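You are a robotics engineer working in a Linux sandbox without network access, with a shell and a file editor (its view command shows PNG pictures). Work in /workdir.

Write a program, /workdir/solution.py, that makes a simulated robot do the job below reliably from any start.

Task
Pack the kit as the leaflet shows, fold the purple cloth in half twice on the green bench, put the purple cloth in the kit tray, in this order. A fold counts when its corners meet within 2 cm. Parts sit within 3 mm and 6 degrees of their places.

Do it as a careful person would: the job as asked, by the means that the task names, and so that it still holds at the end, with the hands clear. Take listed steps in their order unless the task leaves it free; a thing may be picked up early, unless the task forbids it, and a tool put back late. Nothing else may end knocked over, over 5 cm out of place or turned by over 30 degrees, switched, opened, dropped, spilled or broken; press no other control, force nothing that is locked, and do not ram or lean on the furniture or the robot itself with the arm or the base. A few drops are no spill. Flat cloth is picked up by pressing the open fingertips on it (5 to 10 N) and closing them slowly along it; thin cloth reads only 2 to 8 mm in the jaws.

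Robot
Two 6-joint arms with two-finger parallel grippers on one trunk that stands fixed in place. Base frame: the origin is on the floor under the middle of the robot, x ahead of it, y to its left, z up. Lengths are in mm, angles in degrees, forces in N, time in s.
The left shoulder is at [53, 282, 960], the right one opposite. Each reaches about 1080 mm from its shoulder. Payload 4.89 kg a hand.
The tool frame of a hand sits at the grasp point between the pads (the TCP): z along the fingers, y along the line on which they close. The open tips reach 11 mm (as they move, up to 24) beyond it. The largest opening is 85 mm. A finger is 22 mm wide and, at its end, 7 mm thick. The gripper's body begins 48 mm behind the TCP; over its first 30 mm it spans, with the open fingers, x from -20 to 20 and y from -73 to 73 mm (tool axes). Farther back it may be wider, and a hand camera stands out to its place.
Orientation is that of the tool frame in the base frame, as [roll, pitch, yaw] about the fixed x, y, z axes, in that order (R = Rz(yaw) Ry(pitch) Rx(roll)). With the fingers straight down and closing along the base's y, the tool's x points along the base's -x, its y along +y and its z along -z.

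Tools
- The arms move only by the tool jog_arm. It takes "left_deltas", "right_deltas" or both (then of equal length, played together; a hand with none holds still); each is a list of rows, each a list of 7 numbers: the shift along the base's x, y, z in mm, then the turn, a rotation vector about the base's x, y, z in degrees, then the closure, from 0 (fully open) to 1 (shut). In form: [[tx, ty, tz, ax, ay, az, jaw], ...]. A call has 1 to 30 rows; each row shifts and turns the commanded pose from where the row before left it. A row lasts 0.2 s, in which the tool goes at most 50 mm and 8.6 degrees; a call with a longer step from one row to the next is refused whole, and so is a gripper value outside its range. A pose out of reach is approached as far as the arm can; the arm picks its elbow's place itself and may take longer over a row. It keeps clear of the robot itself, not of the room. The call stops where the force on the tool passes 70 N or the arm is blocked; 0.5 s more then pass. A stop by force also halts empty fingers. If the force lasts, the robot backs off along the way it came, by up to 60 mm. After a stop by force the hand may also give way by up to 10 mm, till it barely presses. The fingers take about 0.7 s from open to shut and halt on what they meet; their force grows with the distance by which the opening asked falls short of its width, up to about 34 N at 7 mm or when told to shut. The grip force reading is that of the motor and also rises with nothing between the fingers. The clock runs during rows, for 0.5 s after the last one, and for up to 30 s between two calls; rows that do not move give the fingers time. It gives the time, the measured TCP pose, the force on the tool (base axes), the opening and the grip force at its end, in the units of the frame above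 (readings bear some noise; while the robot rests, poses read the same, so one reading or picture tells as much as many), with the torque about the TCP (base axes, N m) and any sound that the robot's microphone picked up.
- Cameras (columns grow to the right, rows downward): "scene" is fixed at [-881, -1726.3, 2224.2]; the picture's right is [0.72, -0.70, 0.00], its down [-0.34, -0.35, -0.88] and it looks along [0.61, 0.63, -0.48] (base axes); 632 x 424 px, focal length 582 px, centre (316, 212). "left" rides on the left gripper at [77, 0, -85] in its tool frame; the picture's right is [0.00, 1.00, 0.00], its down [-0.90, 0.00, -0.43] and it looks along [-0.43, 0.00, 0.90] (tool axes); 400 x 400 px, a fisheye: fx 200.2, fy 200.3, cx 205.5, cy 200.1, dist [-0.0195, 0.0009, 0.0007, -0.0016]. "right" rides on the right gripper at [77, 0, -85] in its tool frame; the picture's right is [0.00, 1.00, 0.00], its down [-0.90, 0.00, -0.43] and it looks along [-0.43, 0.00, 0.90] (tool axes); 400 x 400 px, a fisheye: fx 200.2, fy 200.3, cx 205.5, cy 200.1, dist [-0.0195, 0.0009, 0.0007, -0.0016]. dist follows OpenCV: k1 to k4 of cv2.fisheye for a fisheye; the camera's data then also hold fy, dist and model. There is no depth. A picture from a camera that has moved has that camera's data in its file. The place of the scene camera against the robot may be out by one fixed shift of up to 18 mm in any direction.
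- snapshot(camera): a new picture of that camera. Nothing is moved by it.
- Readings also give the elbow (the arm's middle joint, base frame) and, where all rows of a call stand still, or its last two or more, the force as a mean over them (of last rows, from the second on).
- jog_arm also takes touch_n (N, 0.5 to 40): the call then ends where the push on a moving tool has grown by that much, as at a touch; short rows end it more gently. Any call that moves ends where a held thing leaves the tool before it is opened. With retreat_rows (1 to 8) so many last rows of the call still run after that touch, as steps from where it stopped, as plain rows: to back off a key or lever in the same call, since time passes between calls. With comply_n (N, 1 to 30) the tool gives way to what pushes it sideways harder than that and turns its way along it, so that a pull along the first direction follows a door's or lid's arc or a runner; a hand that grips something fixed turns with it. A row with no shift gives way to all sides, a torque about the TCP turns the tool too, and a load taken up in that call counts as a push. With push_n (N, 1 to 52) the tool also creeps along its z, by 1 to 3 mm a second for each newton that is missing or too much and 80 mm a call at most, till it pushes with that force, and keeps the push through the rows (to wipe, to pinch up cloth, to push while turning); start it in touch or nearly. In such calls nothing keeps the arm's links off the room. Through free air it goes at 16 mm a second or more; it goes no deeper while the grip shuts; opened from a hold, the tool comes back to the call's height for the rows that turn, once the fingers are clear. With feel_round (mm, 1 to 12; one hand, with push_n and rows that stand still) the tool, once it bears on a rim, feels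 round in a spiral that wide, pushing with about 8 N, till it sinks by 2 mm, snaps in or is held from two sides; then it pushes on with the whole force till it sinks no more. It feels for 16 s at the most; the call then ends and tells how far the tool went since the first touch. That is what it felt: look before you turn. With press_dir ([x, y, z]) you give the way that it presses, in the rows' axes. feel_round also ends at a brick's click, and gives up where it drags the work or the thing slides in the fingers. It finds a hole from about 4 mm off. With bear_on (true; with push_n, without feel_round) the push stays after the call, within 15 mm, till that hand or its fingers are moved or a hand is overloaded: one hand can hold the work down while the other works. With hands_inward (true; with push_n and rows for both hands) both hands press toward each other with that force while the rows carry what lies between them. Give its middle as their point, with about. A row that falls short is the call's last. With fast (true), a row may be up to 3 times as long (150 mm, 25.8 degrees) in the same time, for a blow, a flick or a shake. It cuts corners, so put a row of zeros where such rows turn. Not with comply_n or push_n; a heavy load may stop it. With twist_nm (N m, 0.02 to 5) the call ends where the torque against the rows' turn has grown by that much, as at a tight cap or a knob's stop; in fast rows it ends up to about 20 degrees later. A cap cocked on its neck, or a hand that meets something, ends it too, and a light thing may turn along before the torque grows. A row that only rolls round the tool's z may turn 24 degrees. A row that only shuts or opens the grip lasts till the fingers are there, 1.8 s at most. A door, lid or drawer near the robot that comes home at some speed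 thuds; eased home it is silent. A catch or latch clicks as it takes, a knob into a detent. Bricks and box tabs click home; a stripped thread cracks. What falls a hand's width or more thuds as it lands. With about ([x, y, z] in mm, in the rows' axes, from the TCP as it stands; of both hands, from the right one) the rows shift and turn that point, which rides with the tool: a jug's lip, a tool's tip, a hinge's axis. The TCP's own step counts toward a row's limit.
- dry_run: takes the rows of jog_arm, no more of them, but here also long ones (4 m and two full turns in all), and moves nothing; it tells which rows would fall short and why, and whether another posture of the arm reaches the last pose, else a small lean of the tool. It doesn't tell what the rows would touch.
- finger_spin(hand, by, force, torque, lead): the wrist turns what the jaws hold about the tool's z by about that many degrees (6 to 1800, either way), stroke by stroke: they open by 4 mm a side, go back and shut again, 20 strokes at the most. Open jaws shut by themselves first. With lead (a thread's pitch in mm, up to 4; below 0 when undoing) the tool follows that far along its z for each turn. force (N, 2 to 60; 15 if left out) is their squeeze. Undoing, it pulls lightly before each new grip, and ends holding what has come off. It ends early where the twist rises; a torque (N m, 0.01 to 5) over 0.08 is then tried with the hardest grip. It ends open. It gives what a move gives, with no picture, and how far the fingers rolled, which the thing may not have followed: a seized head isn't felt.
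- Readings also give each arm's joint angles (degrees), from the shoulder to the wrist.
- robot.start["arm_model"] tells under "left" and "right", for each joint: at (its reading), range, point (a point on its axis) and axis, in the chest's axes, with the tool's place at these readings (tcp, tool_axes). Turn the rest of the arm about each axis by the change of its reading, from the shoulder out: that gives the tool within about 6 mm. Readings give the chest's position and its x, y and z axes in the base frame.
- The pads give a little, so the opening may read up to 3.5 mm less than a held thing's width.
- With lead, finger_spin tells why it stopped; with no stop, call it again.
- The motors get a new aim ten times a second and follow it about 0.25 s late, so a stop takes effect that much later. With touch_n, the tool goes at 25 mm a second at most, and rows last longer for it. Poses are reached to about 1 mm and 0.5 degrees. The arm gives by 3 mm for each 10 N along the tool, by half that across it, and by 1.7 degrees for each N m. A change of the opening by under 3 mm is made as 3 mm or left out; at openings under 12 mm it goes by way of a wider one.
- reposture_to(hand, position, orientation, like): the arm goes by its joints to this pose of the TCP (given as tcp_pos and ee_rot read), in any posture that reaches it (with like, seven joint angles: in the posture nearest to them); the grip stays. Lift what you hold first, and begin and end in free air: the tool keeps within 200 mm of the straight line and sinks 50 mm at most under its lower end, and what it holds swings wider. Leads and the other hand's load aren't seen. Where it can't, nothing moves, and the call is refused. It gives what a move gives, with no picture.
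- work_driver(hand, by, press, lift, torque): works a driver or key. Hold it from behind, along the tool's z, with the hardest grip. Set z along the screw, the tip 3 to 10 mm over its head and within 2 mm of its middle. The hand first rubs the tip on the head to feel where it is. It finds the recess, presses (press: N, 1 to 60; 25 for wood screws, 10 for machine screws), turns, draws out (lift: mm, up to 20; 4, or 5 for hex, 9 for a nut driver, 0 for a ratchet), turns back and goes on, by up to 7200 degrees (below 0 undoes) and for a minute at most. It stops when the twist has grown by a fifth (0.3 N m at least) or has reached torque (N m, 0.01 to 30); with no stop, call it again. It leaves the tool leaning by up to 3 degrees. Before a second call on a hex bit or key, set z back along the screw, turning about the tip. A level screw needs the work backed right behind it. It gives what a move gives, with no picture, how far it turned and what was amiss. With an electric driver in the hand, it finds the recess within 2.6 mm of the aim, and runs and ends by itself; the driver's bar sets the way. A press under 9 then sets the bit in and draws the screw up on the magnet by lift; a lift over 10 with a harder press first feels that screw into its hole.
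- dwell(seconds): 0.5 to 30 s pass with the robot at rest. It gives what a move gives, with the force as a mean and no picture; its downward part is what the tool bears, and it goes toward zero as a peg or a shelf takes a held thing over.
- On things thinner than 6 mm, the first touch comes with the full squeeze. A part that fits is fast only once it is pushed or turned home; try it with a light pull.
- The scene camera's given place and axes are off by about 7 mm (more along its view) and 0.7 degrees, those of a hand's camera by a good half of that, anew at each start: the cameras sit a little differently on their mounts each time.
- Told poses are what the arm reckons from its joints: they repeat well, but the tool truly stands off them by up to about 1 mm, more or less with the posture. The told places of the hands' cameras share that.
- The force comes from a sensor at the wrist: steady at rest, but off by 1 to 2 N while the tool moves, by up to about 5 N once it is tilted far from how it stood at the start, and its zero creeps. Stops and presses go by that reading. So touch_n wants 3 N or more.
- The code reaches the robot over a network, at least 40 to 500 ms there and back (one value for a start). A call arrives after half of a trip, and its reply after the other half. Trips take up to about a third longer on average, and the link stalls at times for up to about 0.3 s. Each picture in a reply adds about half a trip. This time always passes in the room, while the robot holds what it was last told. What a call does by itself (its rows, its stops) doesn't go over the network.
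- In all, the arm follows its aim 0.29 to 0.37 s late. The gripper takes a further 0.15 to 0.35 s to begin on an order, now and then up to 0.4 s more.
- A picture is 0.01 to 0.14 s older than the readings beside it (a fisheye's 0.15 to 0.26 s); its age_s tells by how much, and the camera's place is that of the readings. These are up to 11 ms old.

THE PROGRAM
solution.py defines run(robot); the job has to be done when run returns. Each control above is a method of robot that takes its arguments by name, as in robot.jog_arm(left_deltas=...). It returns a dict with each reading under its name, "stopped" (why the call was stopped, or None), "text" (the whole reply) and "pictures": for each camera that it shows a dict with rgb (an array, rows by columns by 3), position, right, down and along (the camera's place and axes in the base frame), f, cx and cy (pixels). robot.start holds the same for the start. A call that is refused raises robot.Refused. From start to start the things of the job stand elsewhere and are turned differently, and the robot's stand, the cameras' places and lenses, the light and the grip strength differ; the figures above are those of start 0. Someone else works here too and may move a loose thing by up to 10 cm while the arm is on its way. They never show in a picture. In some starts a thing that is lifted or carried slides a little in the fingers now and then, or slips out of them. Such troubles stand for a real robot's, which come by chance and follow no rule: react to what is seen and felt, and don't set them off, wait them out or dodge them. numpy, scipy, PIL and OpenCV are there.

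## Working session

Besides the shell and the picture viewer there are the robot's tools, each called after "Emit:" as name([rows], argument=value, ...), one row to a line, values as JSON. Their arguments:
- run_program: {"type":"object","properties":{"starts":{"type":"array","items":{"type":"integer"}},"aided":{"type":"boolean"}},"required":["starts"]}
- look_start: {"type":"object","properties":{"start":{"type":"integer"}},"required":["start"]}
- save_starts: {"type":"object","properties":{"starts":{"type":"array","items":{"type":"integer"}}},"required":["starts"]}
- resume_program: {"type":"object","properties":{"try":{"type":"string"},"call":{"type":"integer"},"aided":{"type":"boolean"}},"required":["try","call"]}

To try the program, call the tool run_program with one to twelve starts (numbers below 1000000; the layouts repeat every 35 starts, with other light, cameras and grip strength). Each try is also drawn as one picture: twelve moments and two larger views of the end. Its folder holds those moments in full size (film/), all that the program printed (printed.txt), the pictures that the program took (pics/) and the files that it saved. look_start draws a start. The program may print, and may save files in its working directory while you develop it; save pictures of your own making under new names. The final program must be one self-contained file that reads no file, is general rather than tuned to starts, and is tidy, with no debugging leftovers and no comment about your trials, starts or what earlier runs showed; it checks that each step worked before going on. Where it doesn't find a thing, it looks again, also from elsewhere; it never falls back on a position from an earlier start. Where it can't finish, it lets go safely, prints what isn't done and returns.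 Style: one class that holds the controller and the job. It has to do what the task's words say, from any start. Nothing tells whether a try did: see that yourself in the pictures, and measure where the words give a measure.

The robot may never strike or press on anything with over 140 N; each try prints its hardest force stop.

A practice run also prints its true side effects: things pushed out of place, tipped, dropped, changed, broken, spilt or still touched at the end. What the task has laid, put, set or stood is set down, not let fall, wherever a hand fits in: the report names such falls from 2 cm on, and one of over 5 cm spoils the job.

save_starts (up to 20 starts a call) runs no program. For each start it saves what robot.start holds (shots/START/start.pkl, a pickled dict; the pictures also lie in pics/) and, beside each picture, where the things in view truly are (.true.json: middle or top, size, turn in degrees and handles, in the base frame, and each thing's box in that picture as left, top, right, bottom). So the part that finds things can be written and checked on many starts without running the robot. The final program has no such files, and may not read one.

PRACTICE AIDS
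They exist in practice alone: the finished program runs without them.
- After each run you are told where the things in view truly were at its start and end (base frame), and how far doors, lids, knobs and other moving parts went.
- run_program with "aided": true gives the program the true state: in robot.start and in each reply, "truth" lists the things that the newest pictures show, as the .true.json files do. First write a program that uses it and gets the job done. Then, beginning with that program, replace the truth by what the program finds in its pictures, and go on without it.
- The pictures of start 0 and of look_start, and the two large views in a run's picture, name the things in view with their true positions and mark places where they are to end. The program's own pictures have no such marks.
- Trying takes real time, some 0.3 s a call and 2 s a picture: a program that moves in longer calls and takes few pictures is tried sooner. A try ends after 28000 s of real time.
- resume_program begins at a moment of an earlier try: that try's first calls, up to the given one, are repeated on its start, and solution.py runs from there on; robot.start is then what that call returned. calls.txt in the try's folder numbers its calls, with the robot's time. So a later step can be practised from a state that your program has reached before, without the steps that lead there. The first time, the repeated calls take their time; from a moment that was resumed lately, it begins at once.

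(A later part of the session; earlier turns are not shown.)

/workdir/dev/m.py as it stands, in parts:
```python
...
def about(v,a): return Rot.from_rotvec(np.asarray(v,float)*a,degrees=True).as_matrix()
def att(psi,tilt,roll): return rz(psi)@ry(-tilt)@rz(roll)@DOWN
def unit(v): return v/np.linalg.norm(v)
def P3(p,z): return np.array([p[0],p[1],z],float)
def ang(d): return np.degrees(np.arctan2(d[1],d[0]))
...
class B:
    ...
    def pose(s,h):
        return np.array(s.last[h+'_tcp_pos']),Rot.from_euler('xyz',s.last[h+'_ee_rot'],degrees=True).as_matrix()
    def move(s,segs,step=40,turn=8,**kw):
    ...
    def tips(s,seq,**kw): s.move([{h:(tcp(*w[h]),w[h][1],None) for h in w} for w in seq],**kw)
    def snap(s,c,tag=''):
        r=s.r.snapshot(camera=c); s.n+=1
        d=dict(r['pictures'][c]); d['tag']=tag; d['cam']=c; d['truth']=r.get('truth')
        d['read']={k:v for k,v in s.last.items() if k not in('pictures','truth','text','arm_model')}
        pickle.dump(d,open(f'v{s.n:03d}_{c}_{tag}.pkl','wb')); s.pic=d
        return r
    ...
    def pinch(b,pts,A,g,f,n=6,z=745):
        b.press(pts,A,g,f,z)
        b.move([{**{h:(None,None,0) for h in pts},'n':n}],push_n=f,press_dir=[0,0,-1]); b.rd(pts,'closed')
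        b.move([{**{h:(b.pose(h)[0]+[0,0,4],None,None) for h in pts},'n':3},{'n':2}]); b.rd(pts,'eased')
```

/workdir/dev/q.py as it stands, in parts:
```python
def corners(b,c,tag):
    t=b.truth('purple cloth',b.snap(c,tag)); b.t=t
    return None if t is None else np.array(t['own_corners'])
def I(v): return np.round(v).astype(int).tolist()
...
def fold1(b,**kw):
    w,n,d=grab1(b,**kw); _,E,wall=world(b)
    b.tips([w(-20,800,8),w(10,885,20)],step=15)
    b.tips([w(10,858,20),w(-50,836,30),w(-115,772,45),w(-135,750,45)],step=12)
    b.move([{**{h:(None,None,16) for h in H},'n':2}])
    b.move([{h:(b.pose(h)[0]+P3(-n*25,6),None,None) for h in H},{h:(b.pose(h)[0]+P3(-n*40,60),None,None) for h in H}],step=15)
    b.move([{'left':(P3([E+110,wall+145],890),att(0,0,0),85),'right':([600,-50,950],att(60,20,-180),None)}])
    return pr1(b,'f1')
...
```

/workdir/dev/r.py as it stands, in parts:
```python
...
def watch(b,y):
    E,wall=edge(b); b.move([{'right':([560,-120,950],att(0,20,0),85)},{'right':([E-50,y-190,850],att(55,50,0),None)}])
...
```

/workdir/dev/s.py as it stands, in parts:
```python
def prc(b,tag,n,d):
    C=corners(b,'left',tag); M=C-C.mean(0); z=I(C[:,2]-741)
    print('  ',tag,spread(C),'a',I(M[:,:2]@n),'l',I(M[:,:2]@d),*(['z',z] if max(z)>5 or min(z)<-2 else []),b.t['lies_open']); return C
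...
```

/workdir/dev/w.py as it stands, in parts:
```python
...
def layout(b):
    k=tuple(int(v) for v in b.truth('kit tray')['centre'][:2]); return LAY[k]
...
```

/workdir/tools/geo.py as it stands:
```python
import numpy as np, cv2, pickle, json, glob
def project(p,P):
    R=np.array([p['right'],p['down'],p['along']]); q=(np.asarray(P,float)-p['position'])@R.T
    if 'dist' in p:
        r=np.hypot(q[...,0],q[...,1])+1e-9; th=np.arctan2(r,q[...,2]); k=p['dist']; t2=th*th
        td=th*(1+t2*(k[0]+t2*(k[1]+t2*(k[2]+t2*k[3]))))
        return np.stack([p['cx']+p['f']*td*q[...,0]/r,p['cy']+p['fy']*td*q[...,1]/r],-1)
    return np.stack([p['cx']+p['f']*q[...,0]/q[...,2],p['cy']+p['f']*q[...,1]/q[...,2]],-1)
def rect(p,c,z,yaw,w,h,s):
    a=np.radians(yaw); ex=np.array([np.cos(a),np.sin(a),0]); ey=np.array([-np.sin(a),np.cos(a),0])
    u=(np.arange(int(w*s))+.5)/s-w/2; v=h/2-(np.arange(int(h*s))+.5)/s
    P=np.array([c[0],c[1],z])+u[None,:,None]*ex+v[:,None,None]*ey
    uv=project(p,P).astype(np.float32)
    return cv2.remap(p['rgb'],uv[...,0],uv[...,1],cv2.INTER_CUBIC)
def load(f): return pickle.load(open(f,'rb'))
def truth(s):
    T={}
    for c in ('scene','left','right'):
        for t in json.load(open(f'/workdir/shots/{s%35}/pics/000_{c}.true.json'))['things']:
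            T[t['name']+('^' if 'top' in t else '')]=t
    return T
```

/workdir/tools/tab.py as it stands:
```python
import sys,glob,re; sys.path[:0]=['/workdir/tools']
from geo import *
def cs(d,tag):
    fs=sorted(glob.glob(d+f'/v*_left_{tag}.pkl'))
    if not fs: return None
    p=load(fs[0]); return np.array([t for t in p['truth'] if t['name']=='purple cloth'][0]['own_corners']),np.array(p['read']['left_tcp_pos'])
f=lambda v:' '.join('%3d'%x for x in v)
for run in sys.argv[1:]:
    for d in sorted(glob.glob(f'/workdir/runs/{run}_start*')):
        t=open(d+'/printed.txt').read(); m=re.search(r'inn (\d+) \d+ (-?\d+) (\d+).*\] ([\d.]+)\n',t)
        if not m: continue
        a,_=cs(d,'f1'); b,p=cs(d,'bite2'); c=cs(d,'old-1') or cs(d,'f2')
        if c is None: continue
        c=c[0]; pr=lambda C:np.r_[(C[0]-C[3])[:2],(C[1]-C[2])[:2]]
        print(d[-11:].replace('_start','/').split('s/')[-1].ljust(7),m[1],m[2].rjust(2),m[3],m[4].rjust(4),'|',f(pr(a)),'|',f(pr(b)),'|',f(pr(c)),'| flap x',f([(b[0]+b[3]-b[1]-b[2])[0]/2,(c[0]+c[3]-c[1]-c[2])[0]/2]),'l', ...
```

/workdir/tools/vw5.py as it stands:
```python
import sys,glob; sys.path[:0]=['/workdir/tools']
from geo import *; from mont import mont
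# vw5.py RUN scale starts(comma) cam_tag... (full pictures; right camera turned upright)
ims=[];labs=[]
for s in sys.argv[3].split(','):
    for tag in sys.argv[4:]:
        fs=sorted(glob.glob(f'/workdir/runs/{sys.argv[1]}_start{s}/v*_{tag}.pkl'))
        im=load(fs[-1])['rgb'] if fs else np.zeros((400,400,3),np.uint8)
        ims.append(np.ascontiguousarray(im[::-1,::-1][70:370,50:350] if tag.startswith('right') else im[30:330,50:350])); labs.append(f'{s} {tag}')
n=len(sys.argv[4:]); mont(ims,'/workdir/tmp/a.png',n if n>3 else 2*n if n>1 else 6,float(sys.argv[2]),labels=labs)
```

```bash
cd /workdir; cat > dev/u.py <<'EOF'
def prp(b,tag,z=False):
    C=corners(b,'left',tag); print(' ',tag,I((C[0]-C[3])[:3 if z else 2]),I((C[1]-C[2])[:3 if z else 2]),end=''); return C
def slay(b,C,way,g,inn,s,tilt,keep):
    C=C[:,:2]; d=unit(C[0]+C[3]-C[1]-C[2]); n=np.array([d[1],-d[0]]); al=way=='along'; A=att(ang(n)+(-90 if al else 0),0,0)
    off=-n*inn-d*(s if al else s+g/2); p=(C[0]+C[3])/2+off; Lf=259-s-(0 if al else g)
    watch(b,p[1]-100)
    b.pinch({L:p},{L:A},g,9,n=12,z=741); b.tips([{L:(P3(p,760),A)}],step=15); print(' ',way,g,inn,s,tilt,keep,'gap',b.last['left_finger_gap'],end=''); prp(b,'bite2')
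    def w(y,z,l): return {L:(P3(p+d*y,z),about(P3(n,0),l)@A)}
    t=tilt if al else -tilt*.5; y0=0 if al else g/2
    b.tips([w(-30,820,tilt*.3),w(-110+y0,741+Lf+20,t),w(y0,741+Lf+20,t)],step=15); prp(b,'hang',1); b.snap('right','hang')
    H=Lf-130
    b.tips([w(y0-15,741+Lf-3,t),w(y0-70,741+Lf-35,t),w(y0-175,741+H+8,t)],step=10); C=prp(b,'half'); b.snap('right','half')
    q=(C[1]+C[2])[:2]/2+off; e=(n if al else d)*g/2*keep; cr=p+d*(y0-175)
    b.tips([{L:(P3(cr*.4+(q+e)*.6,741+H*.6+12),about(P3(n,0),tilt*.5)@A)},{L:(P3(q+e,764),A)}],step=10); prp(b,'over'); b.snap('right','over')
    b.tips([{L:(P3(q+e,750),A)}],step=10)
    b.move([{L:(None,None,None),'n':5}],push_n=5,press_dir=[0,0,-1])
    b.move([{L:(b.pose(L)[0]-P3(e,0),None,g),'n':14}],push_n=5,press_dir=[0,0,-1]); r=b.pose(L)[0]
    b.move([{L:(r+[0,0,40],None,None)},{L:(P3(q+[30,-40],880),att(0,0,0),85)}],step=20); print(); b.snap('right','f2'); return prc(b,'f2',n,d)
EOF
cat > dev/c23.py <<'EOF'
def run(robot):
    b=B(robot); k=layout(b)
    V={21:('along',85,64,18,35,0),22:('along',85,64,18,35,1),10:('along',70,52,18,35,0),14:('along',70,52,18,35,1),6:('along',85,58,30,35,1),25:('across',70,60,10,30,1),19:('across',85,45,10,30,1),5:('across',60,45,10,30,0)}[k]
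    C=fold1(b,dx=(6.5,-2)); slay(b,C,*V)
EOF
cat dev/m.py dev/w.py dev/q.py dev/r.py dev/s.py dev/u.py dev/c23.py > solution.py; python -m py_compile solution.py
```

```text
(no output)
```

Emit:
run_program(starts=[21,22,10,14,6,25,19,5], aided=true)

```text
start 21: the program ran to its end; ended at 103 s after 40 calls; force stops 0; side effects: none; picture: runs/033_start21/film.png
truly, at the start (base frame, mm): kit tray middle [772.0, 56.0, 769.0], turned -94.0 degrees; short black spool middle [687.0, -272.0, 766.0], turned 71.0 degrees; short red spool middle [807.0, -346.0, 766.0], turned 11.0 degrees; short teal spool middle [834.0, -208.0, 766.0], turned 9.0 degrees; short purple spool middle [638.0, -180.0, 766.0], turned 80.0 degrees; short white spool middle [645.0, -344.0, 766.0], turned -116.0 degrees; yellow bead tube middle [753.0, -266.0, 768.0], turned -42.0 degrees; pink bead tube middle [795.0, -103.0, 768.0], turned -164.0 degrees; blue bead tube middle [888.0, -270.0, 768.0], turned 97.0 degrees; orange bead tube middle [848.0, -114.0, 768.0], turned 116.0 degrees; green bead tube middle [749.0, -113.0, 768.0], turned 20.0 degrees; purple cloth middle [789.0, 372.0, 741.0], its own corners [[635.0, 491.0, 741.0], [666.0, 233.0, 741.0], [929.0, 259.0, 741.0], [898.0, 516.0, 741.0]], 100% lying open; green bench top [875.0, 260.0, 740.0], turned -90.0 degrees; kit tray top [713.0, 61.0, 745.0], turned -94.0 degrees
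truly, at the end (base frame, mm): kit tray middle [772.0, 56.0, 769.0], turned -94.0 degrees; short black spool middle [687.0, -272.0, 766.0], turned 71.0 degrees; short red spool middle [807.0, -346.0, 766.0], turned 11.0 degrees; short teal spool middle [834.0, -208.0, 766.0], turned 9.0 degrees; short purple spool middle [638.0, -180.0, 766.0], turned 80.0 degrees; short white spool middle [645.0, -344.0, 766.0], turned -116.0 degrees; yellow bead tube middle [753.0, -266.0, 768.0], turned -42.0 degrees; pink bead tube middle [795.0, -103.0, 768.0], turned -164.0 degrees; blue bead tube middle [888.0, -270.0, 768.0], turned 97.0 degrees; orange bead tube middle [848.0, -114.0, 768.0], turned 116.0 degrees; green bead tube middle [749.0, -113.0, 768.0], turned 20.0 degrees; purple cloth middle [661.0, 293.0, 746.0], its own corners [[688.0, 371.0, 743.0], [705.0, 362.0, 741.0], [723.0, 351.0, 743.0], [706.0, 361.0, 741.0]], 27% lying open; green bench top [875.0, 260.0, 740.0], turned -90.0 degrees; kit tray top [713.0, 61.0, 745.0], turned -94.0 degrees
lean 18 bite [5, -1] [-111, -111, 112, 106] [2.0, 1.6]
   f1 [3, 5, -1] [4, 4, 0]
  along 85 64 18 35 0 gap 3.1  bite2 [1, 11] [3, 3]  hang [-2, 11, 3] [2, 6, -4]  half [-3, 12] [-17, 11]  over [2, 11] [-17, 10]
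   f2 40 a [-18, -1, 18, 1] l [9, 1, -10, 0] 0.27

start 22: the program ran to its end; ended at 100 s after 40 calls; force stops 0; side effects: none; picture: runs/033_start22/film.png
truly, at the start (base frame, mm): kit tray middle [789.0, 42.0, 769.0], turned -92.0 degrees; short black spool middle [701.0, -171.0, 766.0], turned -118.0 degrees; short red spool middle [790.0, -185.0, 766.0], turned -44.0 degrees; short teal spool middle [885.0, -313.0, 766.0], turned 133.0 degrees; short purple spool middle [740.0, -249.0, 766.0], turned 4.0 degrees; short white spool middle [827.0, -249.0, 766.0], turned 83.0 degrees; yellow bead tube middle [772.0, -314.0, 768.0], turned -156.0 degrees; pink bead tube middle [708.0, -324.0, 768.0], turned -134.0 degrees; blue bead tube middle [913.0, -121.0, 768.0], turned 41.0 degrees; orange bead tube middle [800.0, -116.0, 768.0], turned -177.0 degrees; green bead tube middle [888.0, -185.0, 768.0], turned -43.0 degrees; purple cloth middle [814.0, 339.0, 741.0], its own corners [[677.0, 478.0, 741.0], [675.0, 218.0, 741.0], [938.0, 209.0, 741.0], [942.0, 468.0, 741.0]], 100% lying open; green bench top [875.0, 260.0, 740.0], turned -90.0 degrees; kit tray top [730.0, 44.0, 745.0], turned -92.0 degrees
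truly, at the end (base frame, mm): kit tray middle [789.0, 42.0, 769.0], turned -92.0 degrees; short black spool middle [701.0, -171.0, 766.0], turned -118.0 degrees; short red spool middle [790.0, -185.0, 766.0], turned -44.0 degrees; short teal spool middle [885.0, -313.0, 766.0], turned 133.0 degrees; short purple spool middle [740.0, -249.0, 766.0], turned 4.0 degrees; short white spool middle [827.0, -249.0, 766.0], turned 83.0 degrees; yellow bead tube middle [772.0, -314.0, 768.0], turned -156.0 degrees; pink bead tube middle [708.0, -324.0, 768.0], turned -134.0 degrees; blue bead tube middle [913.0, -121.0, 768.0], turned 41.0 degrees; orange bead tube middle [800.0, -116.0, 768.0], turned -177.0 degrees; green bead tube middle [888.0, -185.0, 768.0], turned -43.0 degrees; purple cloth middle [619.0, 283.0, 743.0], its own corners [[619.0, 359.0, 741.0], [598.0, 369.0, 740.0], [648.0, 355.0, 741.0], [667.0, 345.0, 741.0]], 26% lying open; green bench top [875.0, 260.0, 740.0], turned -90.0 degrees; kit tray top [730.0, 44.0, 745.0], turned -92.0 degrees
lean 16 bite [10, 1] [-117, -114, 113, 107] [2.0, 2.3]
   f1 [6, 8, -1] [-3, -1, 0]
  along 85 64 18 35 1 gap 3.6  bite2 [-2, 15] [4, 5]  hang [-10, 17, 3] [-9, -11, -3]  half [-8, 17] [-17, 32]  over [1, 12] [-29, 33]
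   f2 73 a [-14, -35, 15, 34] l [1, 11, -1, -11] 0.26

start 10: the program ran to its end; ended at 89 s after 40 calls; force stops 0; side effects: none; picture: runs/033_start10/film.png
truly, at the start (base frame, mm): kit tray middle [791.0, 38.0, 769.0], turned -93.0 degrees; short black spool middle [895.0, -338.0, 766.0], turned 108.0 degrees; short red spool middle [867.0, -175.0, 766.0], turned 143.0 degrees; short teal spool middle [695.0, -344.0, 766.0], turned 77.0 degrees; short purple spool middle [648.0, -268.0, 766.0], turned 132.0 degrees; short white spool middle [841.0, -240.0, 766.0], turned 33.0 degrees; yellow bead tube middle [751.0, -342.0, 768.0], turned 59.0 degrees; pink bead tube middle [799.0, -136.0, 768.0], turned 101.0 degrees; blue bead tube middle [728.0, -138.0, 768.0], turned -158.0 degrees; orange bead tube middle [622.0, -151.0, 768.0], turned 170.0 degrees; green bead tube middle [780.0, -206.0, 768.0], turned 111.0 degrees; purple cloth middle [824.0, 363.0, 741.0], its own corners [[697.0, 511.0, 741.0], [677.0, 252.0, 741.0], [939.0, 225.0, 741.0], [960.0, 484.0, 741.0]], 100% lying open; green bench top [875.0, 260.0, 740.0], turned -90.0 degrees; kit tray top [732.0, 41.0, 745.0], turned -93.0 degrees
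truly, at the end (base frame, mm): kit tray middle [791.0, 38.0, 769.0], turned -93.0 degrees; short black spool middle [895.0, -338.0, 766.0], turned 108.0 degrees; short red spool middle [867.0, -175.0, 766.0], turned 143.0 degrees; short teal spool middle [695.0, -344.0, 766.0], turned 77.0 degrees; short purple spool middle [648.0, -268.0, 766.0], turned 132.0 degrees; short white spool middle [841.0, -240.0, 766.0], turned 33.0 degrees; yellow bead tube middle [751.0, -342.0, 768.0], turned 59.0 degrees; pink bead tube middle [799.0, -136.0, 768.0], turned 101.0 degrees; blue bead tube middle [728.0, -138.0, 768.0], turned -158.0 degrees; orange bead tube middle [622.0, -151.0, 768.0], turned 170.0 degrees; green bead tube middle [780.0, -206.0, 768.0], turned 111.0 degrees; purple cloth middle [660.0, 291.0, 748.0], its own corners [[687.0, 349.0, 746.0], [691.0, 379.0, 741.0], [710.0, 319.0, 741.0], [694.0, 341.0, 743.0]], 27% lying open; green bench top [875.0, 260.0, 740.0], turned -90.0 degrees; kit tray top [732.0, 41.0, 745.0], turned -93.0 degrees
lean 14 bite [10, -1] [-116, -112, 114, 106] [1.7, 1.7]
   f1 [2, 4, -1] [3, 1, -1]
  along 70 52 18 35 0 gap 3.3  bite2 [-1, 9] [3, 1]  hang [2, 7, 3] [7, 6, -4]  half [1, 7] [-6, 63]  over [-1, 7] [-6, 62]
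   f2 63 a [-9, -5, 15, -1] l [2, 32, -28, -6] 0.27

start 14: the program ran to its end; ended at 85 s after 40 calls; force stops 0; side effects: none; picture: runs/033_start14/film.png
truly, at the start (base frame, mm): kit tray middle [772.0, 44.0, 769.0], turned -100.0 degrees; short black spool middle [847.0, -203.0, 766.0], turned 176.0 degrees; short red spool middle [694.0, -265.0, 766.0], turned 50.0 degrees; short teal spool middle [904.0, -302.0, 766.0], turned -45.0 degrees; short purple spool middle [842.0, -143.0, 766.0], turned -133.0 degrees; short white spool middle [654.0, -327.0, 766.0], turned 8.0 degrees; yellow bead tube middle [749.0, -264.0, 768.0], turned 109.0 degrees; pink bead tube middle [798.0, -281.0, 768.0], turned -26.0 degrees; blue bead tube middle [760.0, -161.0, 768.0], turned -152.0 degrees; orange bead tube middle [675.0, -194.0, 768.0], turned 180.0 degrees; green bead tube middle [748.0, -218.0, 768.0], turned -75.0 degrees; purple cloth middle [783.0, 332.0, 741.0], its own corners [[637.0, 463.0, 741.0], [650.0, 203.0, 741.0], [914.0, 210.0, 741.0], [902.0, 470.0, 741.0]], 100% lying open; green bench top [875.0, 260.0, 740.0], turned -90.0 degrees; kit tray top [714.0, 54.0, 745.0], turned -100.0 degrees
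truly, at the end (base frame, mm): kit tray middle [772.0, 44.0, 769.0], turned -100.0 degrees; short black spool middle [847.0, -203.0, 766.0], turned 176.0 degrees; short red spool middle [694.0, -265.0, 766.0], turned 50.0 degrees; short teal spool middle [904.0, -302.0, 766.0], turned -45.0 degrees; short purple spool middle [842.0, -143.0, 766.0], turned -133.0 degrees; short white spool middle [654.0, -327.0, 766.0], turned 8.0 degrees; yellow bead tube middle [749.0, -264.0, 768.0], turned 109.0 degrees; pink bead tube middle [798.0, -281.0, 768.0], turned -26.0 degrees; blue bead tube middle [760.0, -161.0, 768.0], turned -152.0 degrees; orange bead tube middle [675.0, -194.0, 768.0], turned 180.0 degrees; green bead tube middle [748.0, -218.0, 768.0], turned -75.0 degrees; purple cloth middle [650.0, 294.0, 747.0], its own corners [[684.0, 357.0, 743.0], [692.0, 367.0, 741.0], [711.0, 342.0, 741.0], [714.0, 348.0, 741.0]], 28% lying open; green bench top [875.0, 260.0, 740.0], turned -90.0 degrees; kit tray top [714.0, 54.0, 745.0], turned -100.0 degrees
lean 18 bite [6, 2] [-114, -113, 111, 108] [1.9, 1.6]
   f1 [3, 7, -1] [2, 6, 0]
  along 70 52 18 35 1 gap 2.9  bite2 [-1, 11] [3, 5]  hang [2, 8, 6] [7, 9, -7]  half [1, 9] [-15, 26]  over [-1, 10] [-15, 27]
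   f2 31 a [-16, -9, 11, 14] l [3, 13, -11, -5] 0.28

start 6: the program ran to its end; ended at 94 s after 40 calls; force stops 0; side effects: none; picture: runs/033_start6/film.png
truly, at the start (base frame, mm): kit tray middle [830.0, 59.0, 769.0], turned -89.0 degrees; short black spool middle [931.0, -146.0, 766.0], turned 156.0 degrees; short red spool middle [837.0, -202.0, 766.0], turned 90.0 degrees; short teal spool middle [833.0, -123.0, 766.0], turned -69.0 degrees; short purple spool middle [706.0, -272.0, 766.0], turned 120.0 degrees; short white spool middle [929.0, -294.0, 766.0], turned -123.0 degrees; yellow bead tube middle [694.0, -192.0, 768.0], turned 175.0 degrees; pink bead tube middle [945.0, -220.0, 768.0], turned -1.0 degrees; blue bead tube middle [753.0, -367.0, 768.0], turned 132.0 degrees; orange bead tube middle [704.0, -147.0, 768.0], turned 87.0 degrees; green bead tube middle [764.0, -269.0, 768.0], turned -136.0 degrees; purple cloth middle [851.0, 364.0, 741.0], its own corners [[701.0, 489.0, 741.0], [724.0, 231.0, 741.0], [986.0, 245.0, 741.0], [966.0, 504.0, 741.0]], 100% lying open; green bench top [925.0, 260.0, 740.0], turned -90.0 degrees; kit tray top [771.0, 58.0, 745.0], turned -89.0 degrees
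truly, at the end (base frame, mm): kit tray middle [830.0, 59.0, 769.0], turned -89.0 degrees; short black spool middle [931.0, -146.0, 766.0], turned 156.0 degrees; short red spool middle [837.0, -202.0, 766.0], turned 90.0 degrees; short teal spool middle [833.0, -123.0, 766.0], turned -69.0 degrees; short purple spool middle [706.0, -272.0, 766.0], turned 120.0 degrees; short white spool middle [929.0, -294.0, 766.0], turned -123.0 degrees; pink bead tube middle [945.0, -220.0, 768.0], turned -1.0 degrees; blue bead tube middle [753.0, -367.0, 768.0], turned 132.0 degrees; orange bead tube middle [704.0, -147.0, 768.0], turned 87.0 degrees; purple cloth middle [709.0, 285.0, 748.0], its own corners [[747.0, 361.0, 744.0], [752.0, 353.0, 741.0], [744.0, 352.0, 741.0], [755.0, 350.0, 743.0]], 27% lying open; green bench top [925.0, 260.0, 740.0], turned -90.0 degrees; kit tray top [771.0, 58.0, 745.0], turned -89.0 degrees
lean 34 bite [8, 9] [-115, -113, 104, 107] [1.7, 1.7]
   f1 [3, 9, -1] [-1, 9, 0]
  along 85 58 30 35 1 gap 2.9  bite2 [-3, 15] [1, 5]  hang [-3, 12, 9] [9, 29, 4]  half [-3, 12] [12, -2]  over [-4, 15] [10, -2]
   f2 14 a [-3, 3, -5, 6] l [7, -1, -2, -4] 0.27

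start 25: the program ran to its end; ended at 104 s after 40 calls; force stops 0; side effects: none; picture: runs/033_start25/film.png
truly, at the start (base frame, mm): kit tray middle [821.0, 39.0, 769.0], turned -92.0 degrees; short black spool middle [845.0, -254.0, 766.0], turned 76.0 degrees; short red spool middle [821.0, -130.0, 766.0], turned 60.0 degrees; short teal spool middle [925.0, -278.0, 766.0], turned 150.0 degrees; short purple spool middle [829.0, -193.0, 766.0], turned -101.0 degrees; short white spool middle [766.0, -347.0, 766.0], turned -102.0 degrees; yellow bead tube middle [710.0, -299.0, 768.0], turned 76.0 degrees; pink bead tube middle [741.0, -187.0, 768.0], turned 136.0 degrees; blue bead tube middle [758.0, -289.0, 768.0], turned 88.0 degrees; orange bead tube middle [758.0, -125.0, 768.0], turned -109.0 degrees; green bead tube middle [838.0, -311.0, 768.0], turned 94.0 degrees; purple cloth middle [806.0, 372.0, 741.0], its own corners [[666.0, 508.0, 741.0], [669.0, 247.0, 741.0], [933.0, 244.0, 741.0], [931.0, 503.0, 741.0]], 100% lying open; green bench top [925.0, 260.0, 740.0], turned -90.0 degrees; kit tray top [762.0, 41.0, 745.0], turned -92.0 degrees
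truly, at the end (base frame, mm): kit tray middle [821.0, 39.0, 769.0], turned -92.0 degrees; short black spool middle [845.0, -254.0, 766.0], turned 76.0 degrees; short red spool middle [821.0, -130.0, 766.0], turned 60.0 degrees; short teal spool middle [925.0, -278.0, 766.0], turned 150.0 degrees; short purple spool middle [829.0, -193.0, 766.0], turned -101.0 degrees; short white spool middle [766.0, -347.0, 766.0], turned -102.0 degrees; yellow bead tube middle [710.0, -299.0, 768.0], turned 76.0 degrees; pink bead tube middle [741.0, -187.0, 768.0], turned 136.0 degrees; blue bead tube middle [758.0, -289.0, 768.0], turned 88.0 degrees; orange bead tube middle [758.0, -125.0, 768.0], turned -109.0 degrees; green bead tube middle [838.0, -311.0, 768.0], turned 94.0 degrees; purple cloth middle [699.0, 383.0, 750.0], its own corners [[756.0, 438.0, 742.0], [742.0, 458.0, 746.0], [768.0, 444.0, 741.0], [749.0, 438.0, 743.0]], 27% lying open; green bench top [925.0, 260.0, 740.0], turned -90.0 degrees; kit tray top [762.0, 41.0, 745.0], turned -92.0 degrees
lean 30 bite [8, 6] [-116, -114, 108, 108] [1.6, 1.6]
   f1 [1, 6, -1] [3, 5, 0]
  across 70 60 10 30 1 gap 8.6  bite2 [14, -18] [3, 5]  hang [9, -9, -9] [-16, 0, -10]  half [11, -9] [-23, 9]  over [16, -14] [-25, 14]
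   f2 30 a [2, -12, 14, -5] l [-6, 13, 0, -7] 0.27

start 19: the program ran to its end; ended at 90 s after 40 calls; force stops 0; side effects: none; picture: runs/033_start19/film.png
truly, at the start (base frame, mm): kit tray middle [794.0, 153.0, 769.0], turned -89.0 degrees; short black spool middle [906.0, -82.0, 766.0], turned -172.0 degrees; short red spool middle [666.0, -83.0, 766.0], turned 117.0 degrees; short teal spool middle [812.0, -11.0, 766.0], turned -9.0 degrees; short purple spool middle [735.0, -158.0, 766.0], turned 8.0 degrees; short white spool middle [835.0, -136.0, 766.0], turned 156.0 degrees; yellow bead tube middle [717.0, -101.0, 768.0], turned 90.0 degrees; pink bead tube middle [649.0, -212.0, 768.0], turned -147.0 degrees; blue bead tube middle [745.0, -23.0, 768.0], turned -159.0 degrees; orange bead tube middle [877.0, -223.0, 768.0], turned 124.0 degrees; green bead tube middle [896.0, -8.0, 768.0], turned -170.0 degrees; purple cloth middle [820.0, 468.0, 741.0], its own corners [[729.0, 640.0, 741.0], [651.0, 392.0, 741.0], [900.0, 307.0, 741.0], [979.0, 555.0, 741.0]], 100% lying open; green bench top [875.0, 360.0, 740.0], turned -90.0 degrees; kit tray top [735.0, 152.0, 745.0], turned -89.0 degrees
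truly, at the end (base frame, mm): kit tray middle [794.0, 153.0, 769.0], turned -89.0 degrees; short black spool middle [906.0, -82.0, 766.0], turned -172.0 degrees; short red spool middle [666.0, -83.0, 766.0], turned 117.0 degrees; short teal spool middle [812.0, -11.0, 766.0], turned -9.0 degrees; short purple spool middle [735.0, -158.0, 766.0], turned 8.0 degrees; short white spool middle [835.0, -136.0, 766.0], turned 156.0 degrees; yellow bead tube middle [717.0, -101.0, 768.0], turned 90.0 degrees; pink bead tube middle [649.0, -212.0, 768.0], turned -147.0 degrees; blue bead tube middle [745.0, -23.0, 768.0], turned -159.0 degrees; orange bead tube middle [877.0, -223.0, 768.0], turned 124.0 degrees; green bead tube middle [896.0, -8.0, 768.0], turned -170.0 degrees; purple cloth middle [676.0, 460.0, 749.0], its own corners [[732.0, 510.0, 751.0], [735.0, 524.0, 743.0], [738.0, 462.0, 741.0], [727.0, 507.0, 750.0]], 26% lying open; green bench top [875.0, 360.0, 740.0], turned -90.0 degrees; kit tray top [735.0, 152.0, 745.0], turned -89.0 degrees
lean 46 bite [9, 10] [-116, -126, 116, 107] [2.1, 1.2]
   f1 [4, 6, -1] [-7, 5, 0]
  across 85 45 10 30 1 gap 3.3  bite2 [2, 2] [-6, 5]  hang [1, 1, -3] [-17, 29, 0]  half [1, 2] [-8, 61]  over [1, 3] [-7, 61]
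   f2 62 a [-1, 1, 6, -6] l [9, 23, -39, 6] z [10, 2, 0, 9] 0.26

start 5: the program ran to its end; ended at 95 s after 40 calls; force stops 0; side effects: none; picture: runs/033_start5/film.png
truly, at the start (base frame, mm): kit tray middle [769.0, 120.0, 769.0], turned -88.0 degrees; short black spool middle [808.0, -188.0, 766.0], turned 63.0 degrees; short red spool middle [881.0, -42.0, 766.0], turned 159.0 degrees; short teal spool middle [700.0, -291.0, 766.0], turned -154.0 degrees; short purple spool middle [782.0, -41.0, 766.0], turned 101.0 degrees; short white spool middle [712.0, -53.0, 766.0], turned 93.0 degrees; yellow bead tube middle [780.0, -110.0, 768.0], turned -165.0 degrees; pink bead tube middle [661.0, -132.0, 768.0], turned 7.0 degrees; blue bead tube middle [732.0, -184.0, 768.0], turned 63.0 degrees; orange bead tube middle [772.0, -270.0, 768.0], turned 158.0 degrees; green bead tube middle [659.0, -43.0, 768.0], turned -127.0 degrees; purple cloth middle [780.0, 447.0, 741.0], its own corners [[643.0, 586.0, 741.0], [641.0, 326.0, 741.0], [904.0, 317.0, 741.0], [907.0, 576.0, 741.0]], 100% lying open; green bench top [875.0, 310.0, 740.0], turned -90.0 degrees; kit tray top [711.0, 117.0, 745.0], turned -88.0 degrees
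truly, at the end (base frame, mm): kit tray middle [769.0, 120.0, 769.0], turned -88.0 degrees; short black spool middle [808.0, -188.0, 766.0], turned 63.0 degrees; short red spool middle [881.0, -42.0, 766.0], turned 159.0 degrees; short teal spool middle [700.0, -291.0, 766.0], turned -154.0 degrees; short purple spool middle [782.0, -41.0, 766.0], turned 101.0 degrees; short white spool middle [712.0, -53.0, 766.0], turned 93.0 degrees; yellow bead tube middle [780.0, -110.0, 768.0], turned -165.0 degrees; pink bead tube middle [661.0, -132.0, 768.0], turned 7.0 degrees; blue bead tube middle [732.0, -184.0, 768.0], turned 63.0 degrees; orange bead tube middle [772.0, -270.0, 768.0], turned 158.0 degrees; green bead tube middle [659.0, -43.0, 768.0], turned -127.0 degrees; purple cloth middle [667.0, 446.0, 750.0], its own corners [[711.0, 500.0, 752.0], [682.0, 523.0, 742.0], [755.0, 501.0, 742.0], [702.0, 499.0, 759.0]], 26% lying open; green bench top [875.0, 310.0, 740.0], turned -90.0 degrees; kit tray top [711.0, 117.0, 745.0], turned -88.0 degrees
lean 34 bite [10, 4] [-117, -118, 114, 107] [2.0, 1.6]
   f1 [4, 8, -1] [-1, 8, 0]
  across 60 45 10 30 0 gap 2.7  bite2 [15, -18] [-1, 6]  hang [12, -14, 11] [-14, 7, 0]  half [12, -14] [-58, 10]  over [15, -18] [-67, 14]
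   f2 76 a [-1, -31, 43, -10] l [-6, 16, -3, -7] z [11, 1, 1, 18] 0.26
```

```bash
cd /workdir; python tools/vw5.py 033 0.8 21,10,6,19 right_hang right_half right_over left_f2 2>&1 | tail -3
```

```text
(no output)
```

View /workdir/tmp/a.png

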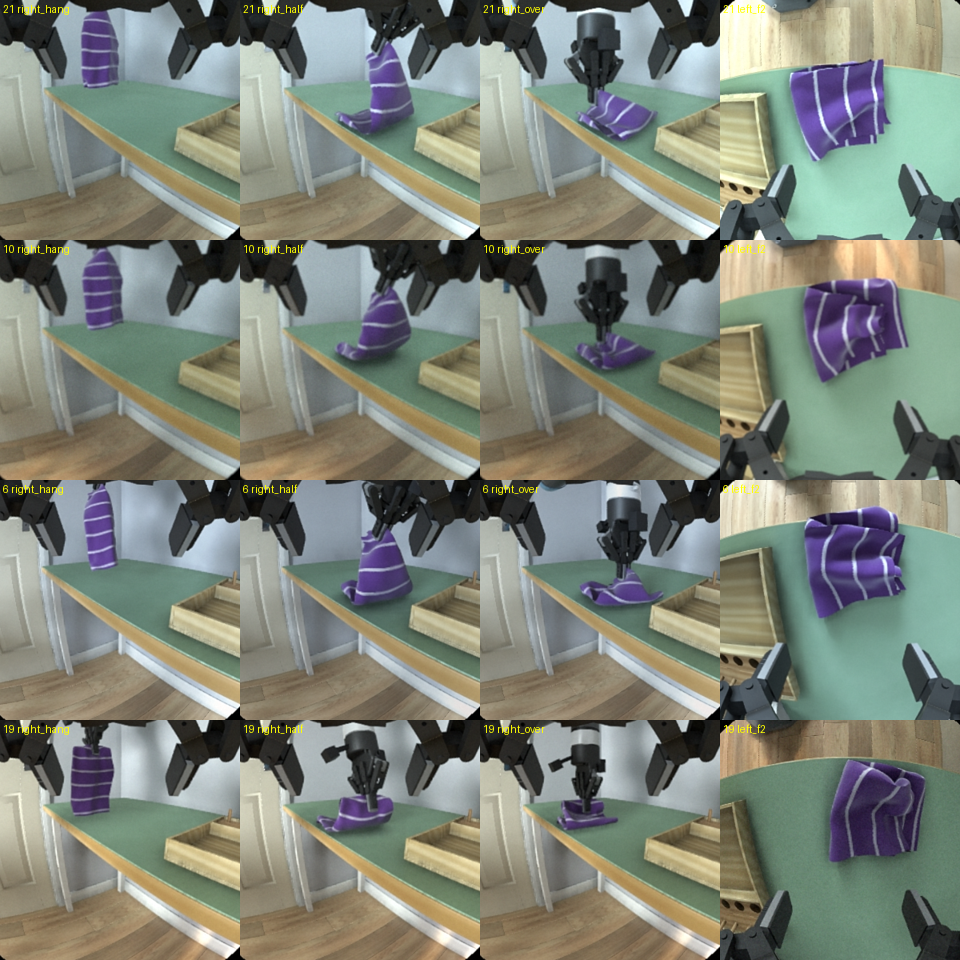

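```bash
cd /workdir; for f in $(grep -l "sg,g,bias" runs/*/printed.txt); do echo $f; grep -E "spun|sg,g|f2" $f; done; python tools/tab.py 026 027 028 029 030 031
```

```text
runs/029_start1/printed.txt
   spun [9, -2, -1] [9, -2, 2]
   sg,g,bias,s,lean -1 85 0 18 48 bite2 [7, -10] [85, -79, -85, 75] [2.9, 3.3]
   f2 23 x [8, -3, -4, -1] y [6, -5, -12, 11] z [3, 8, 0, 3] 0.29
runs/029_start10/printed.txt
   spun [-6, 3, -1] [-4, 4, 0]
   sg,g,bias,s,lean 1 60 -3 18 22 bite2 [21, 12] [116, -95, -94, 106] [2.6, 2.3]
   f2 22 x [13, -3, -5, -6] y [6, -2, -6, 3] z [0, 2, 3, 0] 0.28
runs/029_start14/printed.txt
   spun [10, 9, 0] [9, -4, 2]
   sg,g,bias,s,lean -1 85 0 18 26 bite2 [7, -16] [89, -83, -91, 74] [2.6, 8.3]
   f2 23 x [4, -1, 1, -5] y [7, -6, -12, 10] z [2, 4, 0, 3] 0.27
runs/029_start15/printed.txt
   spun [-12, -12, 0] [-14, 32, 0]
   sg,g,bias,s,lean -1 60 0 18 40 bite2 [-20, 9] [85, -105, -92, 101] [2.8, 3.5]
   f2 53 x [-8, 13, -9, 3] y [-14, 28, -20, 4] z [1, 0, 0, 0] 0.26
runs/029_start16/printed.txt
   spun [9, -1, -1] [5, -4, 0]
   sg,g,bias,s,lean -1 85 0 18 26 bite2 [2, -9] [84, -82, -83, 74] [2.4, 2.7]
   f2 33 x [15, -1, -18, 3] y [2, -7, -1, 5] z [0, 0, 0, 2] 0.24
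runs/029_start21/printed.txt
   spun [6, -3, -1] [5, -5, 0]
   sg,g,bias,s,lean -1 60 0 18 28 bite2 [-8, -9] [90, -98, -99, 89] [2.3, 2.7]
   f2 28 x [7, 0, -9, 1] y [-16, 11, 2, 2] z [0, 0, 0, 3] 0.26
runs/029_start22/printed.txt
   spun [-5, 5, -2] [-3, 1, 0]
   sg,g,bias,s,lean 1 85 -3 18 22 bite2 [9, 4] [87, -77, -79, 84] [2.9, 7.5]
   f2 13 x [4, 2, 0, -6] y [-2, 3, 6, -6] z [0, 1, 1, -1] 0.28
runs/029_start6/printed.txt
   spun [-4, 4, -1] [-3, -4, 0]
   sg,g,bias,s,lean 1 85 -3 18 48 bite2 [11, 6] [95, -84, -85, 91] [7.9, 2.9]
   f2 29 x [9, 11, -5, -16] y [4, -10, 14, -8] z [0, 0, 0, -1] 0.29
/026/1  50  0 70  2.9 |   6   5  -3   5 |   5   7  -3   4 |   6 -26  -3   6 | flap x   9  -3 l  -6  20 | 36
026/10  44  0 90  2.3 |   3   5   3   1 |   5   7  -4 -14 |   9 -40 -58 -20 | flap x  -4 -29 l   6  13 | 67
026/14  50  0 30  6.7 |   1   8   3   7 |   5  15  -4  -2 |  50  74 -101 -97 | flap x   1  17 l  -1  89 | 198
026/15  50  0 50  8.0 |   5   6   4   4 |   4   8  -3  -6 | -21 -18 -147   1 | flap x   3  33 l  -2 -15 | 147
026/16  44  0 30  2.4 |   5   6   3   2 |   7  12  -4  -9 |   0 -30 -13 -13 | flap x  -4  -5 l   3   4 | 30
026/19  44 26 50  2.7 |   1  11   4  10 |  27   2   4  10 |   6 -64  -2  38 | flap x   9   9 l -60  70 | 121
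026/21  44  0 50  8.6 |   3   6   4   5 |   2  12  -4  -5 | -75 -23   6 -112 | flap x   5 -83 l   0  57 | 160
026/22  44  0 70  7.5 |   5   6   2   2 |   5   8  -7 -13 | -21  53 -149 -67 | flap x  -2  11 l   4  46 | 163
026/25  50 26 70  2.3 |   2   9   7   8 |   2  10   6   8 |   9   1  -5  31 | flap x   7   3 l -60  64 | 80
/026/6  50  0 90  2.4 |   5   9   3   8 |   5  10   5   9 |   6 -24  -2  36 | flap x   2   8 l  -5  13 | 43
/027/1  85  3 62  2.9 |   2   7  -4   6 |   3   8  -4   6 |   3   8  -3   1 | flap x  11  10 l -11   0 | 13
027/10  72  3 45  8.2 |   2   5   5   4 |   2   8   2   2 |   2  48 -63 -103 | flap x   6  -2 l  -5  96 | 174
027/14  85  3 20  3.5 |   3   8   5   7 |   5  14   0   3 |   1  16   9  -2 | flap x   6   2 l -18  -7 | 17
027/15  85  3 45  2.4 |   2  10   8   7 |   5  11   2  -4 |   5  12   0  12 | flap x   6   2 l -15  -9 | 21
027/16  60  3 20  2.7 |   2   9   5   5 |   5  12   1   0 |   5  13  11   8 | flap x   8  -2 l -22  -6 | 19
027/19  85  3 30 38.1 |   5   6  -8   6 |   7   5 -10   3 |   3  10  -8  28 | flap x  15   5 l -16  12 | 31
027/21  60  3 45  2.3 |   4   6   2   5 |   4   9   1   5 |   4  12  -2   3 | flap x  20  10 l -15  -4 | 15
027/22  72  3 20  6.8 |   4   6   2   1 |   2  13  -1  -2 |  51 -33   4 -66 | flap x   4 -11 l -10  16 | 76
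027/25  44  3 15  8.6 |   4   7   5   7 |   4  12   0   3 | -18  82 -59 -149 | flap x   3  -5 l  -5 114 | 230
/027/6  60  3 30  3.1 |   3   8   5   7 |   6  10   0   0 |   1  15  12   4 | flap x   6   0 l -14  -7 | 18
/028/1  85 -2 50  4.8 |   3   7  -3   7 |   2   9  -4   6 |   1  11 -11   6 | flap x   3  -4 l  -7   2 | 14
028/10  85  0 62  2.6 |   4   6   4   3 |   5   9   5  -4 |   4  12 -16  39 | flap x   6  14 l -14   0 | 42
028/14  85 -2 20  9.6 |   2   6  -1   5 |   2  10  -4   2 |   3   7   7   1 | flap x   5  14 l   7   4 | 20
028/15  85 -2 35  8.4 |  -1  10   8   7 |   1  10   6   6 | -17  20 -24 -54 | flap x   8  -8 l   0  50 | 87
028/16  85  0 20  2.7 |   6   6 -13  16 |  10   8 -25  -9 |   5  13 -36  38 | flap x   6  -6 l  -9  -6 | 52
028/19  85  0 28  2.7 |  -2   5   2   4 |  -2  16  -3   7 |   0   8  -6   6 | flap x   2  11 l   2   5 | 15
028/21  85  0 35  3.1 |   4   5   5   4 |   8   2   3   1 |  11   1  12  -2 | flap x  -1  -7 l  -4   7 | 20
028/22  85  0 50  3.2 |   4   5   2   3 |   9   3   2   0 |   8   6   1   1 | flap x -11 -12 l   0  12 | 19
028/25  85  0 45  2.7 |   3   4   1   3 |   5   6  -2  -3 |   6   7  -5   6 | flap x  -4  -4 l  -6   5 | 12
/028/6  85 -2 62  2.9 |   4   9   2   8 |   4  10   1  -6 |   6  12  -7  25 | flap x  19   7 l -20 -12 | 32
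030/14  85 -3 35  3.8 |   3   7   2   6 |  15  14   2   7 |   2  -4   3   1 | flap x  -6   5 l  15   3 | 11
030/19  85 -3 25  9.6 |   4   6  -7   5 |   4   8  -9   1 |  23  -8 -11  -1 | flap x  -1  -8 l  11  -8 | 25
030/25  85 -3 45  7.4 |   3   9   6   7 |   4  14   3   4 |  -4 -33 -16 -14 | flap x  -2 -20 l  10 -16 | 50
/030/6  85 -3 35  2.9 |   2   8   3   7 |  13   7   3  10 |  -4 -33  -1   8 | flap x   6  15 l   3  28 | 51
031/10  85  6 35  2.3 |   4   5   4   4 |   6   7  -2  -9 |   5  12   7   6 | flap x   1   4 l -13 -14 | 23
031/14  85  3 20  3.2 |   2   7   2   6 |   3  14  -1   4 |   4  13   2   5 | flap x  10  25 l -23 -22 | 38
031/19  60  3 35  9.3 |   3   8   1   8 |   4  10   0   6 |   7   4  -9  11 | flap x  18  28 l -21 -25 | 46
031/21  85  0 35  5.5 |   3   5   4   4 |   7   6   2   5 |  23   4  -8  11 | flap x  11  -7 l -13   4 | 24
031/22  85  3 35  3.2 |   6   4   1   2 |   7   6  -6  -7 |   8   8 -13  23 | flap x   8  -8 l -22   0 | 26
031/25  70  3 35  6.6 |   3   6   4   5 |   3  12  -1  -1 |   1  38 -51 -117 | flap x   3   1 l  -7  87 | 167
/031/5  85  3 35  2.3 |   6   6  -5   6 |   7   8  -5   2 |  14  11 -29   1 | flap x  27  19 l -25  -5 | 41
/031/6  85  3 50  2.4 |   3   9   5   9 |   4   9   2   5 |   4  11  -3   9 | flap x  13  14 l -12  -7 | 22
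```

```bash
cd /workdir; python - <<'EOF'
import pickle
s=pickle.load(open('shots/0/start.pkl','rb'))
for h in ('left','right'):
    m=s['arm_model'][h]
    print(h,type(m))
    if isinstance(m,dict):
        for k,v in m.items():
            if isinstance(v,list) and v and isinstance(v[0],dict):
                for j in v: print('  ',j)
            else: print(k,v)
print([k for k in s])
EOF
ls tools; cat dev/t.py | head -30
```

```text
left <class 'dict'>
at [2.74, 13.85, 0.0, 89.73, 103.71, 90.01, 2.75]
range [[-170.0, 170.0], [-95.0, 112.0], [0.0, 0.0], [2.0, 164.0], [-66.0, 273.0], [-170.0, 170.0], [-175.0, 175.0]]
point [[60.0, 420.0, 0.0], [53.4, 282.2, 0.0], [53.4, 282.2, 0.0], [161.3, 408.1, 412.6], [541.9, 389.9, 320.6], [535.9, 263.1, 320.6], [636.0, 258.3, 220.8]]
axis [[0.0, 0.0, -1.0], [0.0478, 0.9989, 0.0], [0.0, 0.0, 0.0], [0.0478, 0.9989, 0.0], [-0.0478, -0.9989, 0.0], [0.9989, -0.0478, 0.0022], [-0.0022, -0.0001, 1.0]]
slides [False, False, False, False, False, False, False]
tcp [636.3, 258.3, 78.8]
tool_axes [[-1.0, -0.0003, -0.0022], [-0.0003, 1.0, 0.0001], [0.0022, 0.0001, -1.0]]
right <class 'dict'>
at [3.45, 14.47, 0.0, 93.13, 107.62, 90.05, 3.42]
range [[-170.0, 170.0], [-95.0, 112.0], [0.0, 0.0], [2.0, 164.0], [-66.0, 273.0], [-170.0, 170.0], [-175.0, 175.0]]
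point [[60.0, -420.0, 0.0], [51.7, -282.3, 0.0], [51.7, -282.3, 0.0], [165.6, -406.6, 411.5], [538.6, -384.2, 292.9], [531.0, -257.4, 292.9], [630.8, -251.5, 193.0]]
axis [[0.0, 0.0, 1.0], [-0.0601, 0.9982, 0.0], [0.0, 0.0, 0.0], [-0.0601, 0.9982, 0.0], [0.0601, -0.9982, 0.0], [-0.9982, -0.0601, -0.0002], [0.0003, -0.0008, -1.0]]
slides [False, False, False, False, False, False, False]
tcp [630.8, -251.6, 50.9]
tool_axes [[-1.0, -0.0005, -0.0003], [-0.0005, 1.0, -0.0008], [0.0003, -0.0008, -1.0]]
['stopped', 'text', 'time', 'left_tcp_pos', 'left_ee_rot', 'left_contact_force', 'left_wrist_torque', 'left_finger_gap', 'left_grip_force', 'left_joint angles', 'left_elbow', 'right_tcp_pos', 'right_ee_rot', 'right_contact_force', 'right_wrist_torque', 'right_finger_gap', 'right_grip_force', 'right_joint angles', 'right_elbow', 'chest position', 'chest axes', 'pictures', 'arm_model']
ba.py
geo.py
mont.py
off.py
plan_test.py
tab.py
vb.py
vw.py
vw2.py
vw3.py
vw4.py
vw5.py
def take(b,y,T=60,g=36):
    E,_=edge(b); R=att(0,T,90); z=R[:,2]; dn=np.array([z[2],0,-z[0]])
    def low(x,h,g): return {L:(np.array([E+x,y,h])-z*ext(g)-dn*g/2,R,g)}
    b.move([{L:([E-10,y,850],att(0,25,70),g)},low(-30,770,g),low(-28,722,g),low(-3.5,724,g)],step=30)
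    b.move([low(-3,738,g)],step=7); b.snap('right','under'); b.snap(L,'under')
    b.move([{**low(-2.5,743,g/2),'n':4},{**low(-1,747,0),'n':4},{'n':3}])
    print('   took',b.last['left_finger_gap'],b.last['left_contact_force']); b.snap('right','took'); return b.pose(L)[0]+b.pose(L)[1][:,2]*24
def peel(b,C,s,hgt=.85,back=40,side=0):
    E,wall=edge(b); near,far=(C[1]+C[2])/2,(C[0]+C[3])/2; y=near[1]+s; t=take(b,y); C=corners(b,L,'took'); print('   held',I(C[1]-t),I(C[2]-t))
    bite=np.linalg.norm(((C[1]+C[2])/2-t)[[0,2]])
    b.move([tip(t+[0,0,20],att(0,50,90)),tip([E-back+15,y,775],att(0,45,90))],step=10); C=corners(b,L,'pulled'); far=(C[0]+C[3])/2
    xc=far[0]-130; R=130-bite
    for th in (40,65,90,115,140):
        b.move([tip([xc-R*np.cos(np.radians(th))*(1 if th<90 else .92),y+side*np.sin(np.radians(th)),743+hgt*R*np.sin(np.radians(th))],att(0,np.clip(70-th*.75,-30,45),90))],step=12)
        if th in (90,140): b.snap('right',f'arc{th}')
    C=corners(b,L,'arc'); far=(C[0]+C[3])/2; now=(C[1]+C[2])/2; print('   bite',round(bite),'far',I(far-[xc+130,y-s,741]),'held',I(now-far))
    y+=far[1]-now[1]-side*.64; T=min(t for t in range(-40,1,2) if ik(L,tip([far[0]-bite,y,750],att(0,t,90))[L][0],att(0,t,90))[0]<803); A=att(0,T,90)
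    b.move([tip([far[0]-bite-12,y,775],A),tip([far[0]-bite-2,y,755],A)],step=8); b.snap('right','laid'); print('   T',T); pr2(b,'laid')
    b.move([{L:(None,None,12),'n':3}]); q=b.pose(L)[0]
    b.move([{L:(q+[16,0,10],None,None)},{L:(q+[18,0,50],None,None)}],step=8)
    b.move([{L:([far[0]-40,y+50,880],att(0,0,0),85)}]); b.snap('right','f2'); return pr2(b,'f2')
def to_edge(b,C,oh,yc):
    E,wall=edge(b); p=C[:,:2].mean(0); d=unit((C[0]+C[3]-C[1]-C[2])[:2]); n=np.array([d[1],-d[0]]); m=p-n*62
    slide(b,m,ang(n),[[E+150,yc],[E+130-oh,yc]],-90); C=corners(b,L,'spun'); print('   over',I(C[1]-[E,yc,741]),I(C[2]-[E,yc,741])); return C
```

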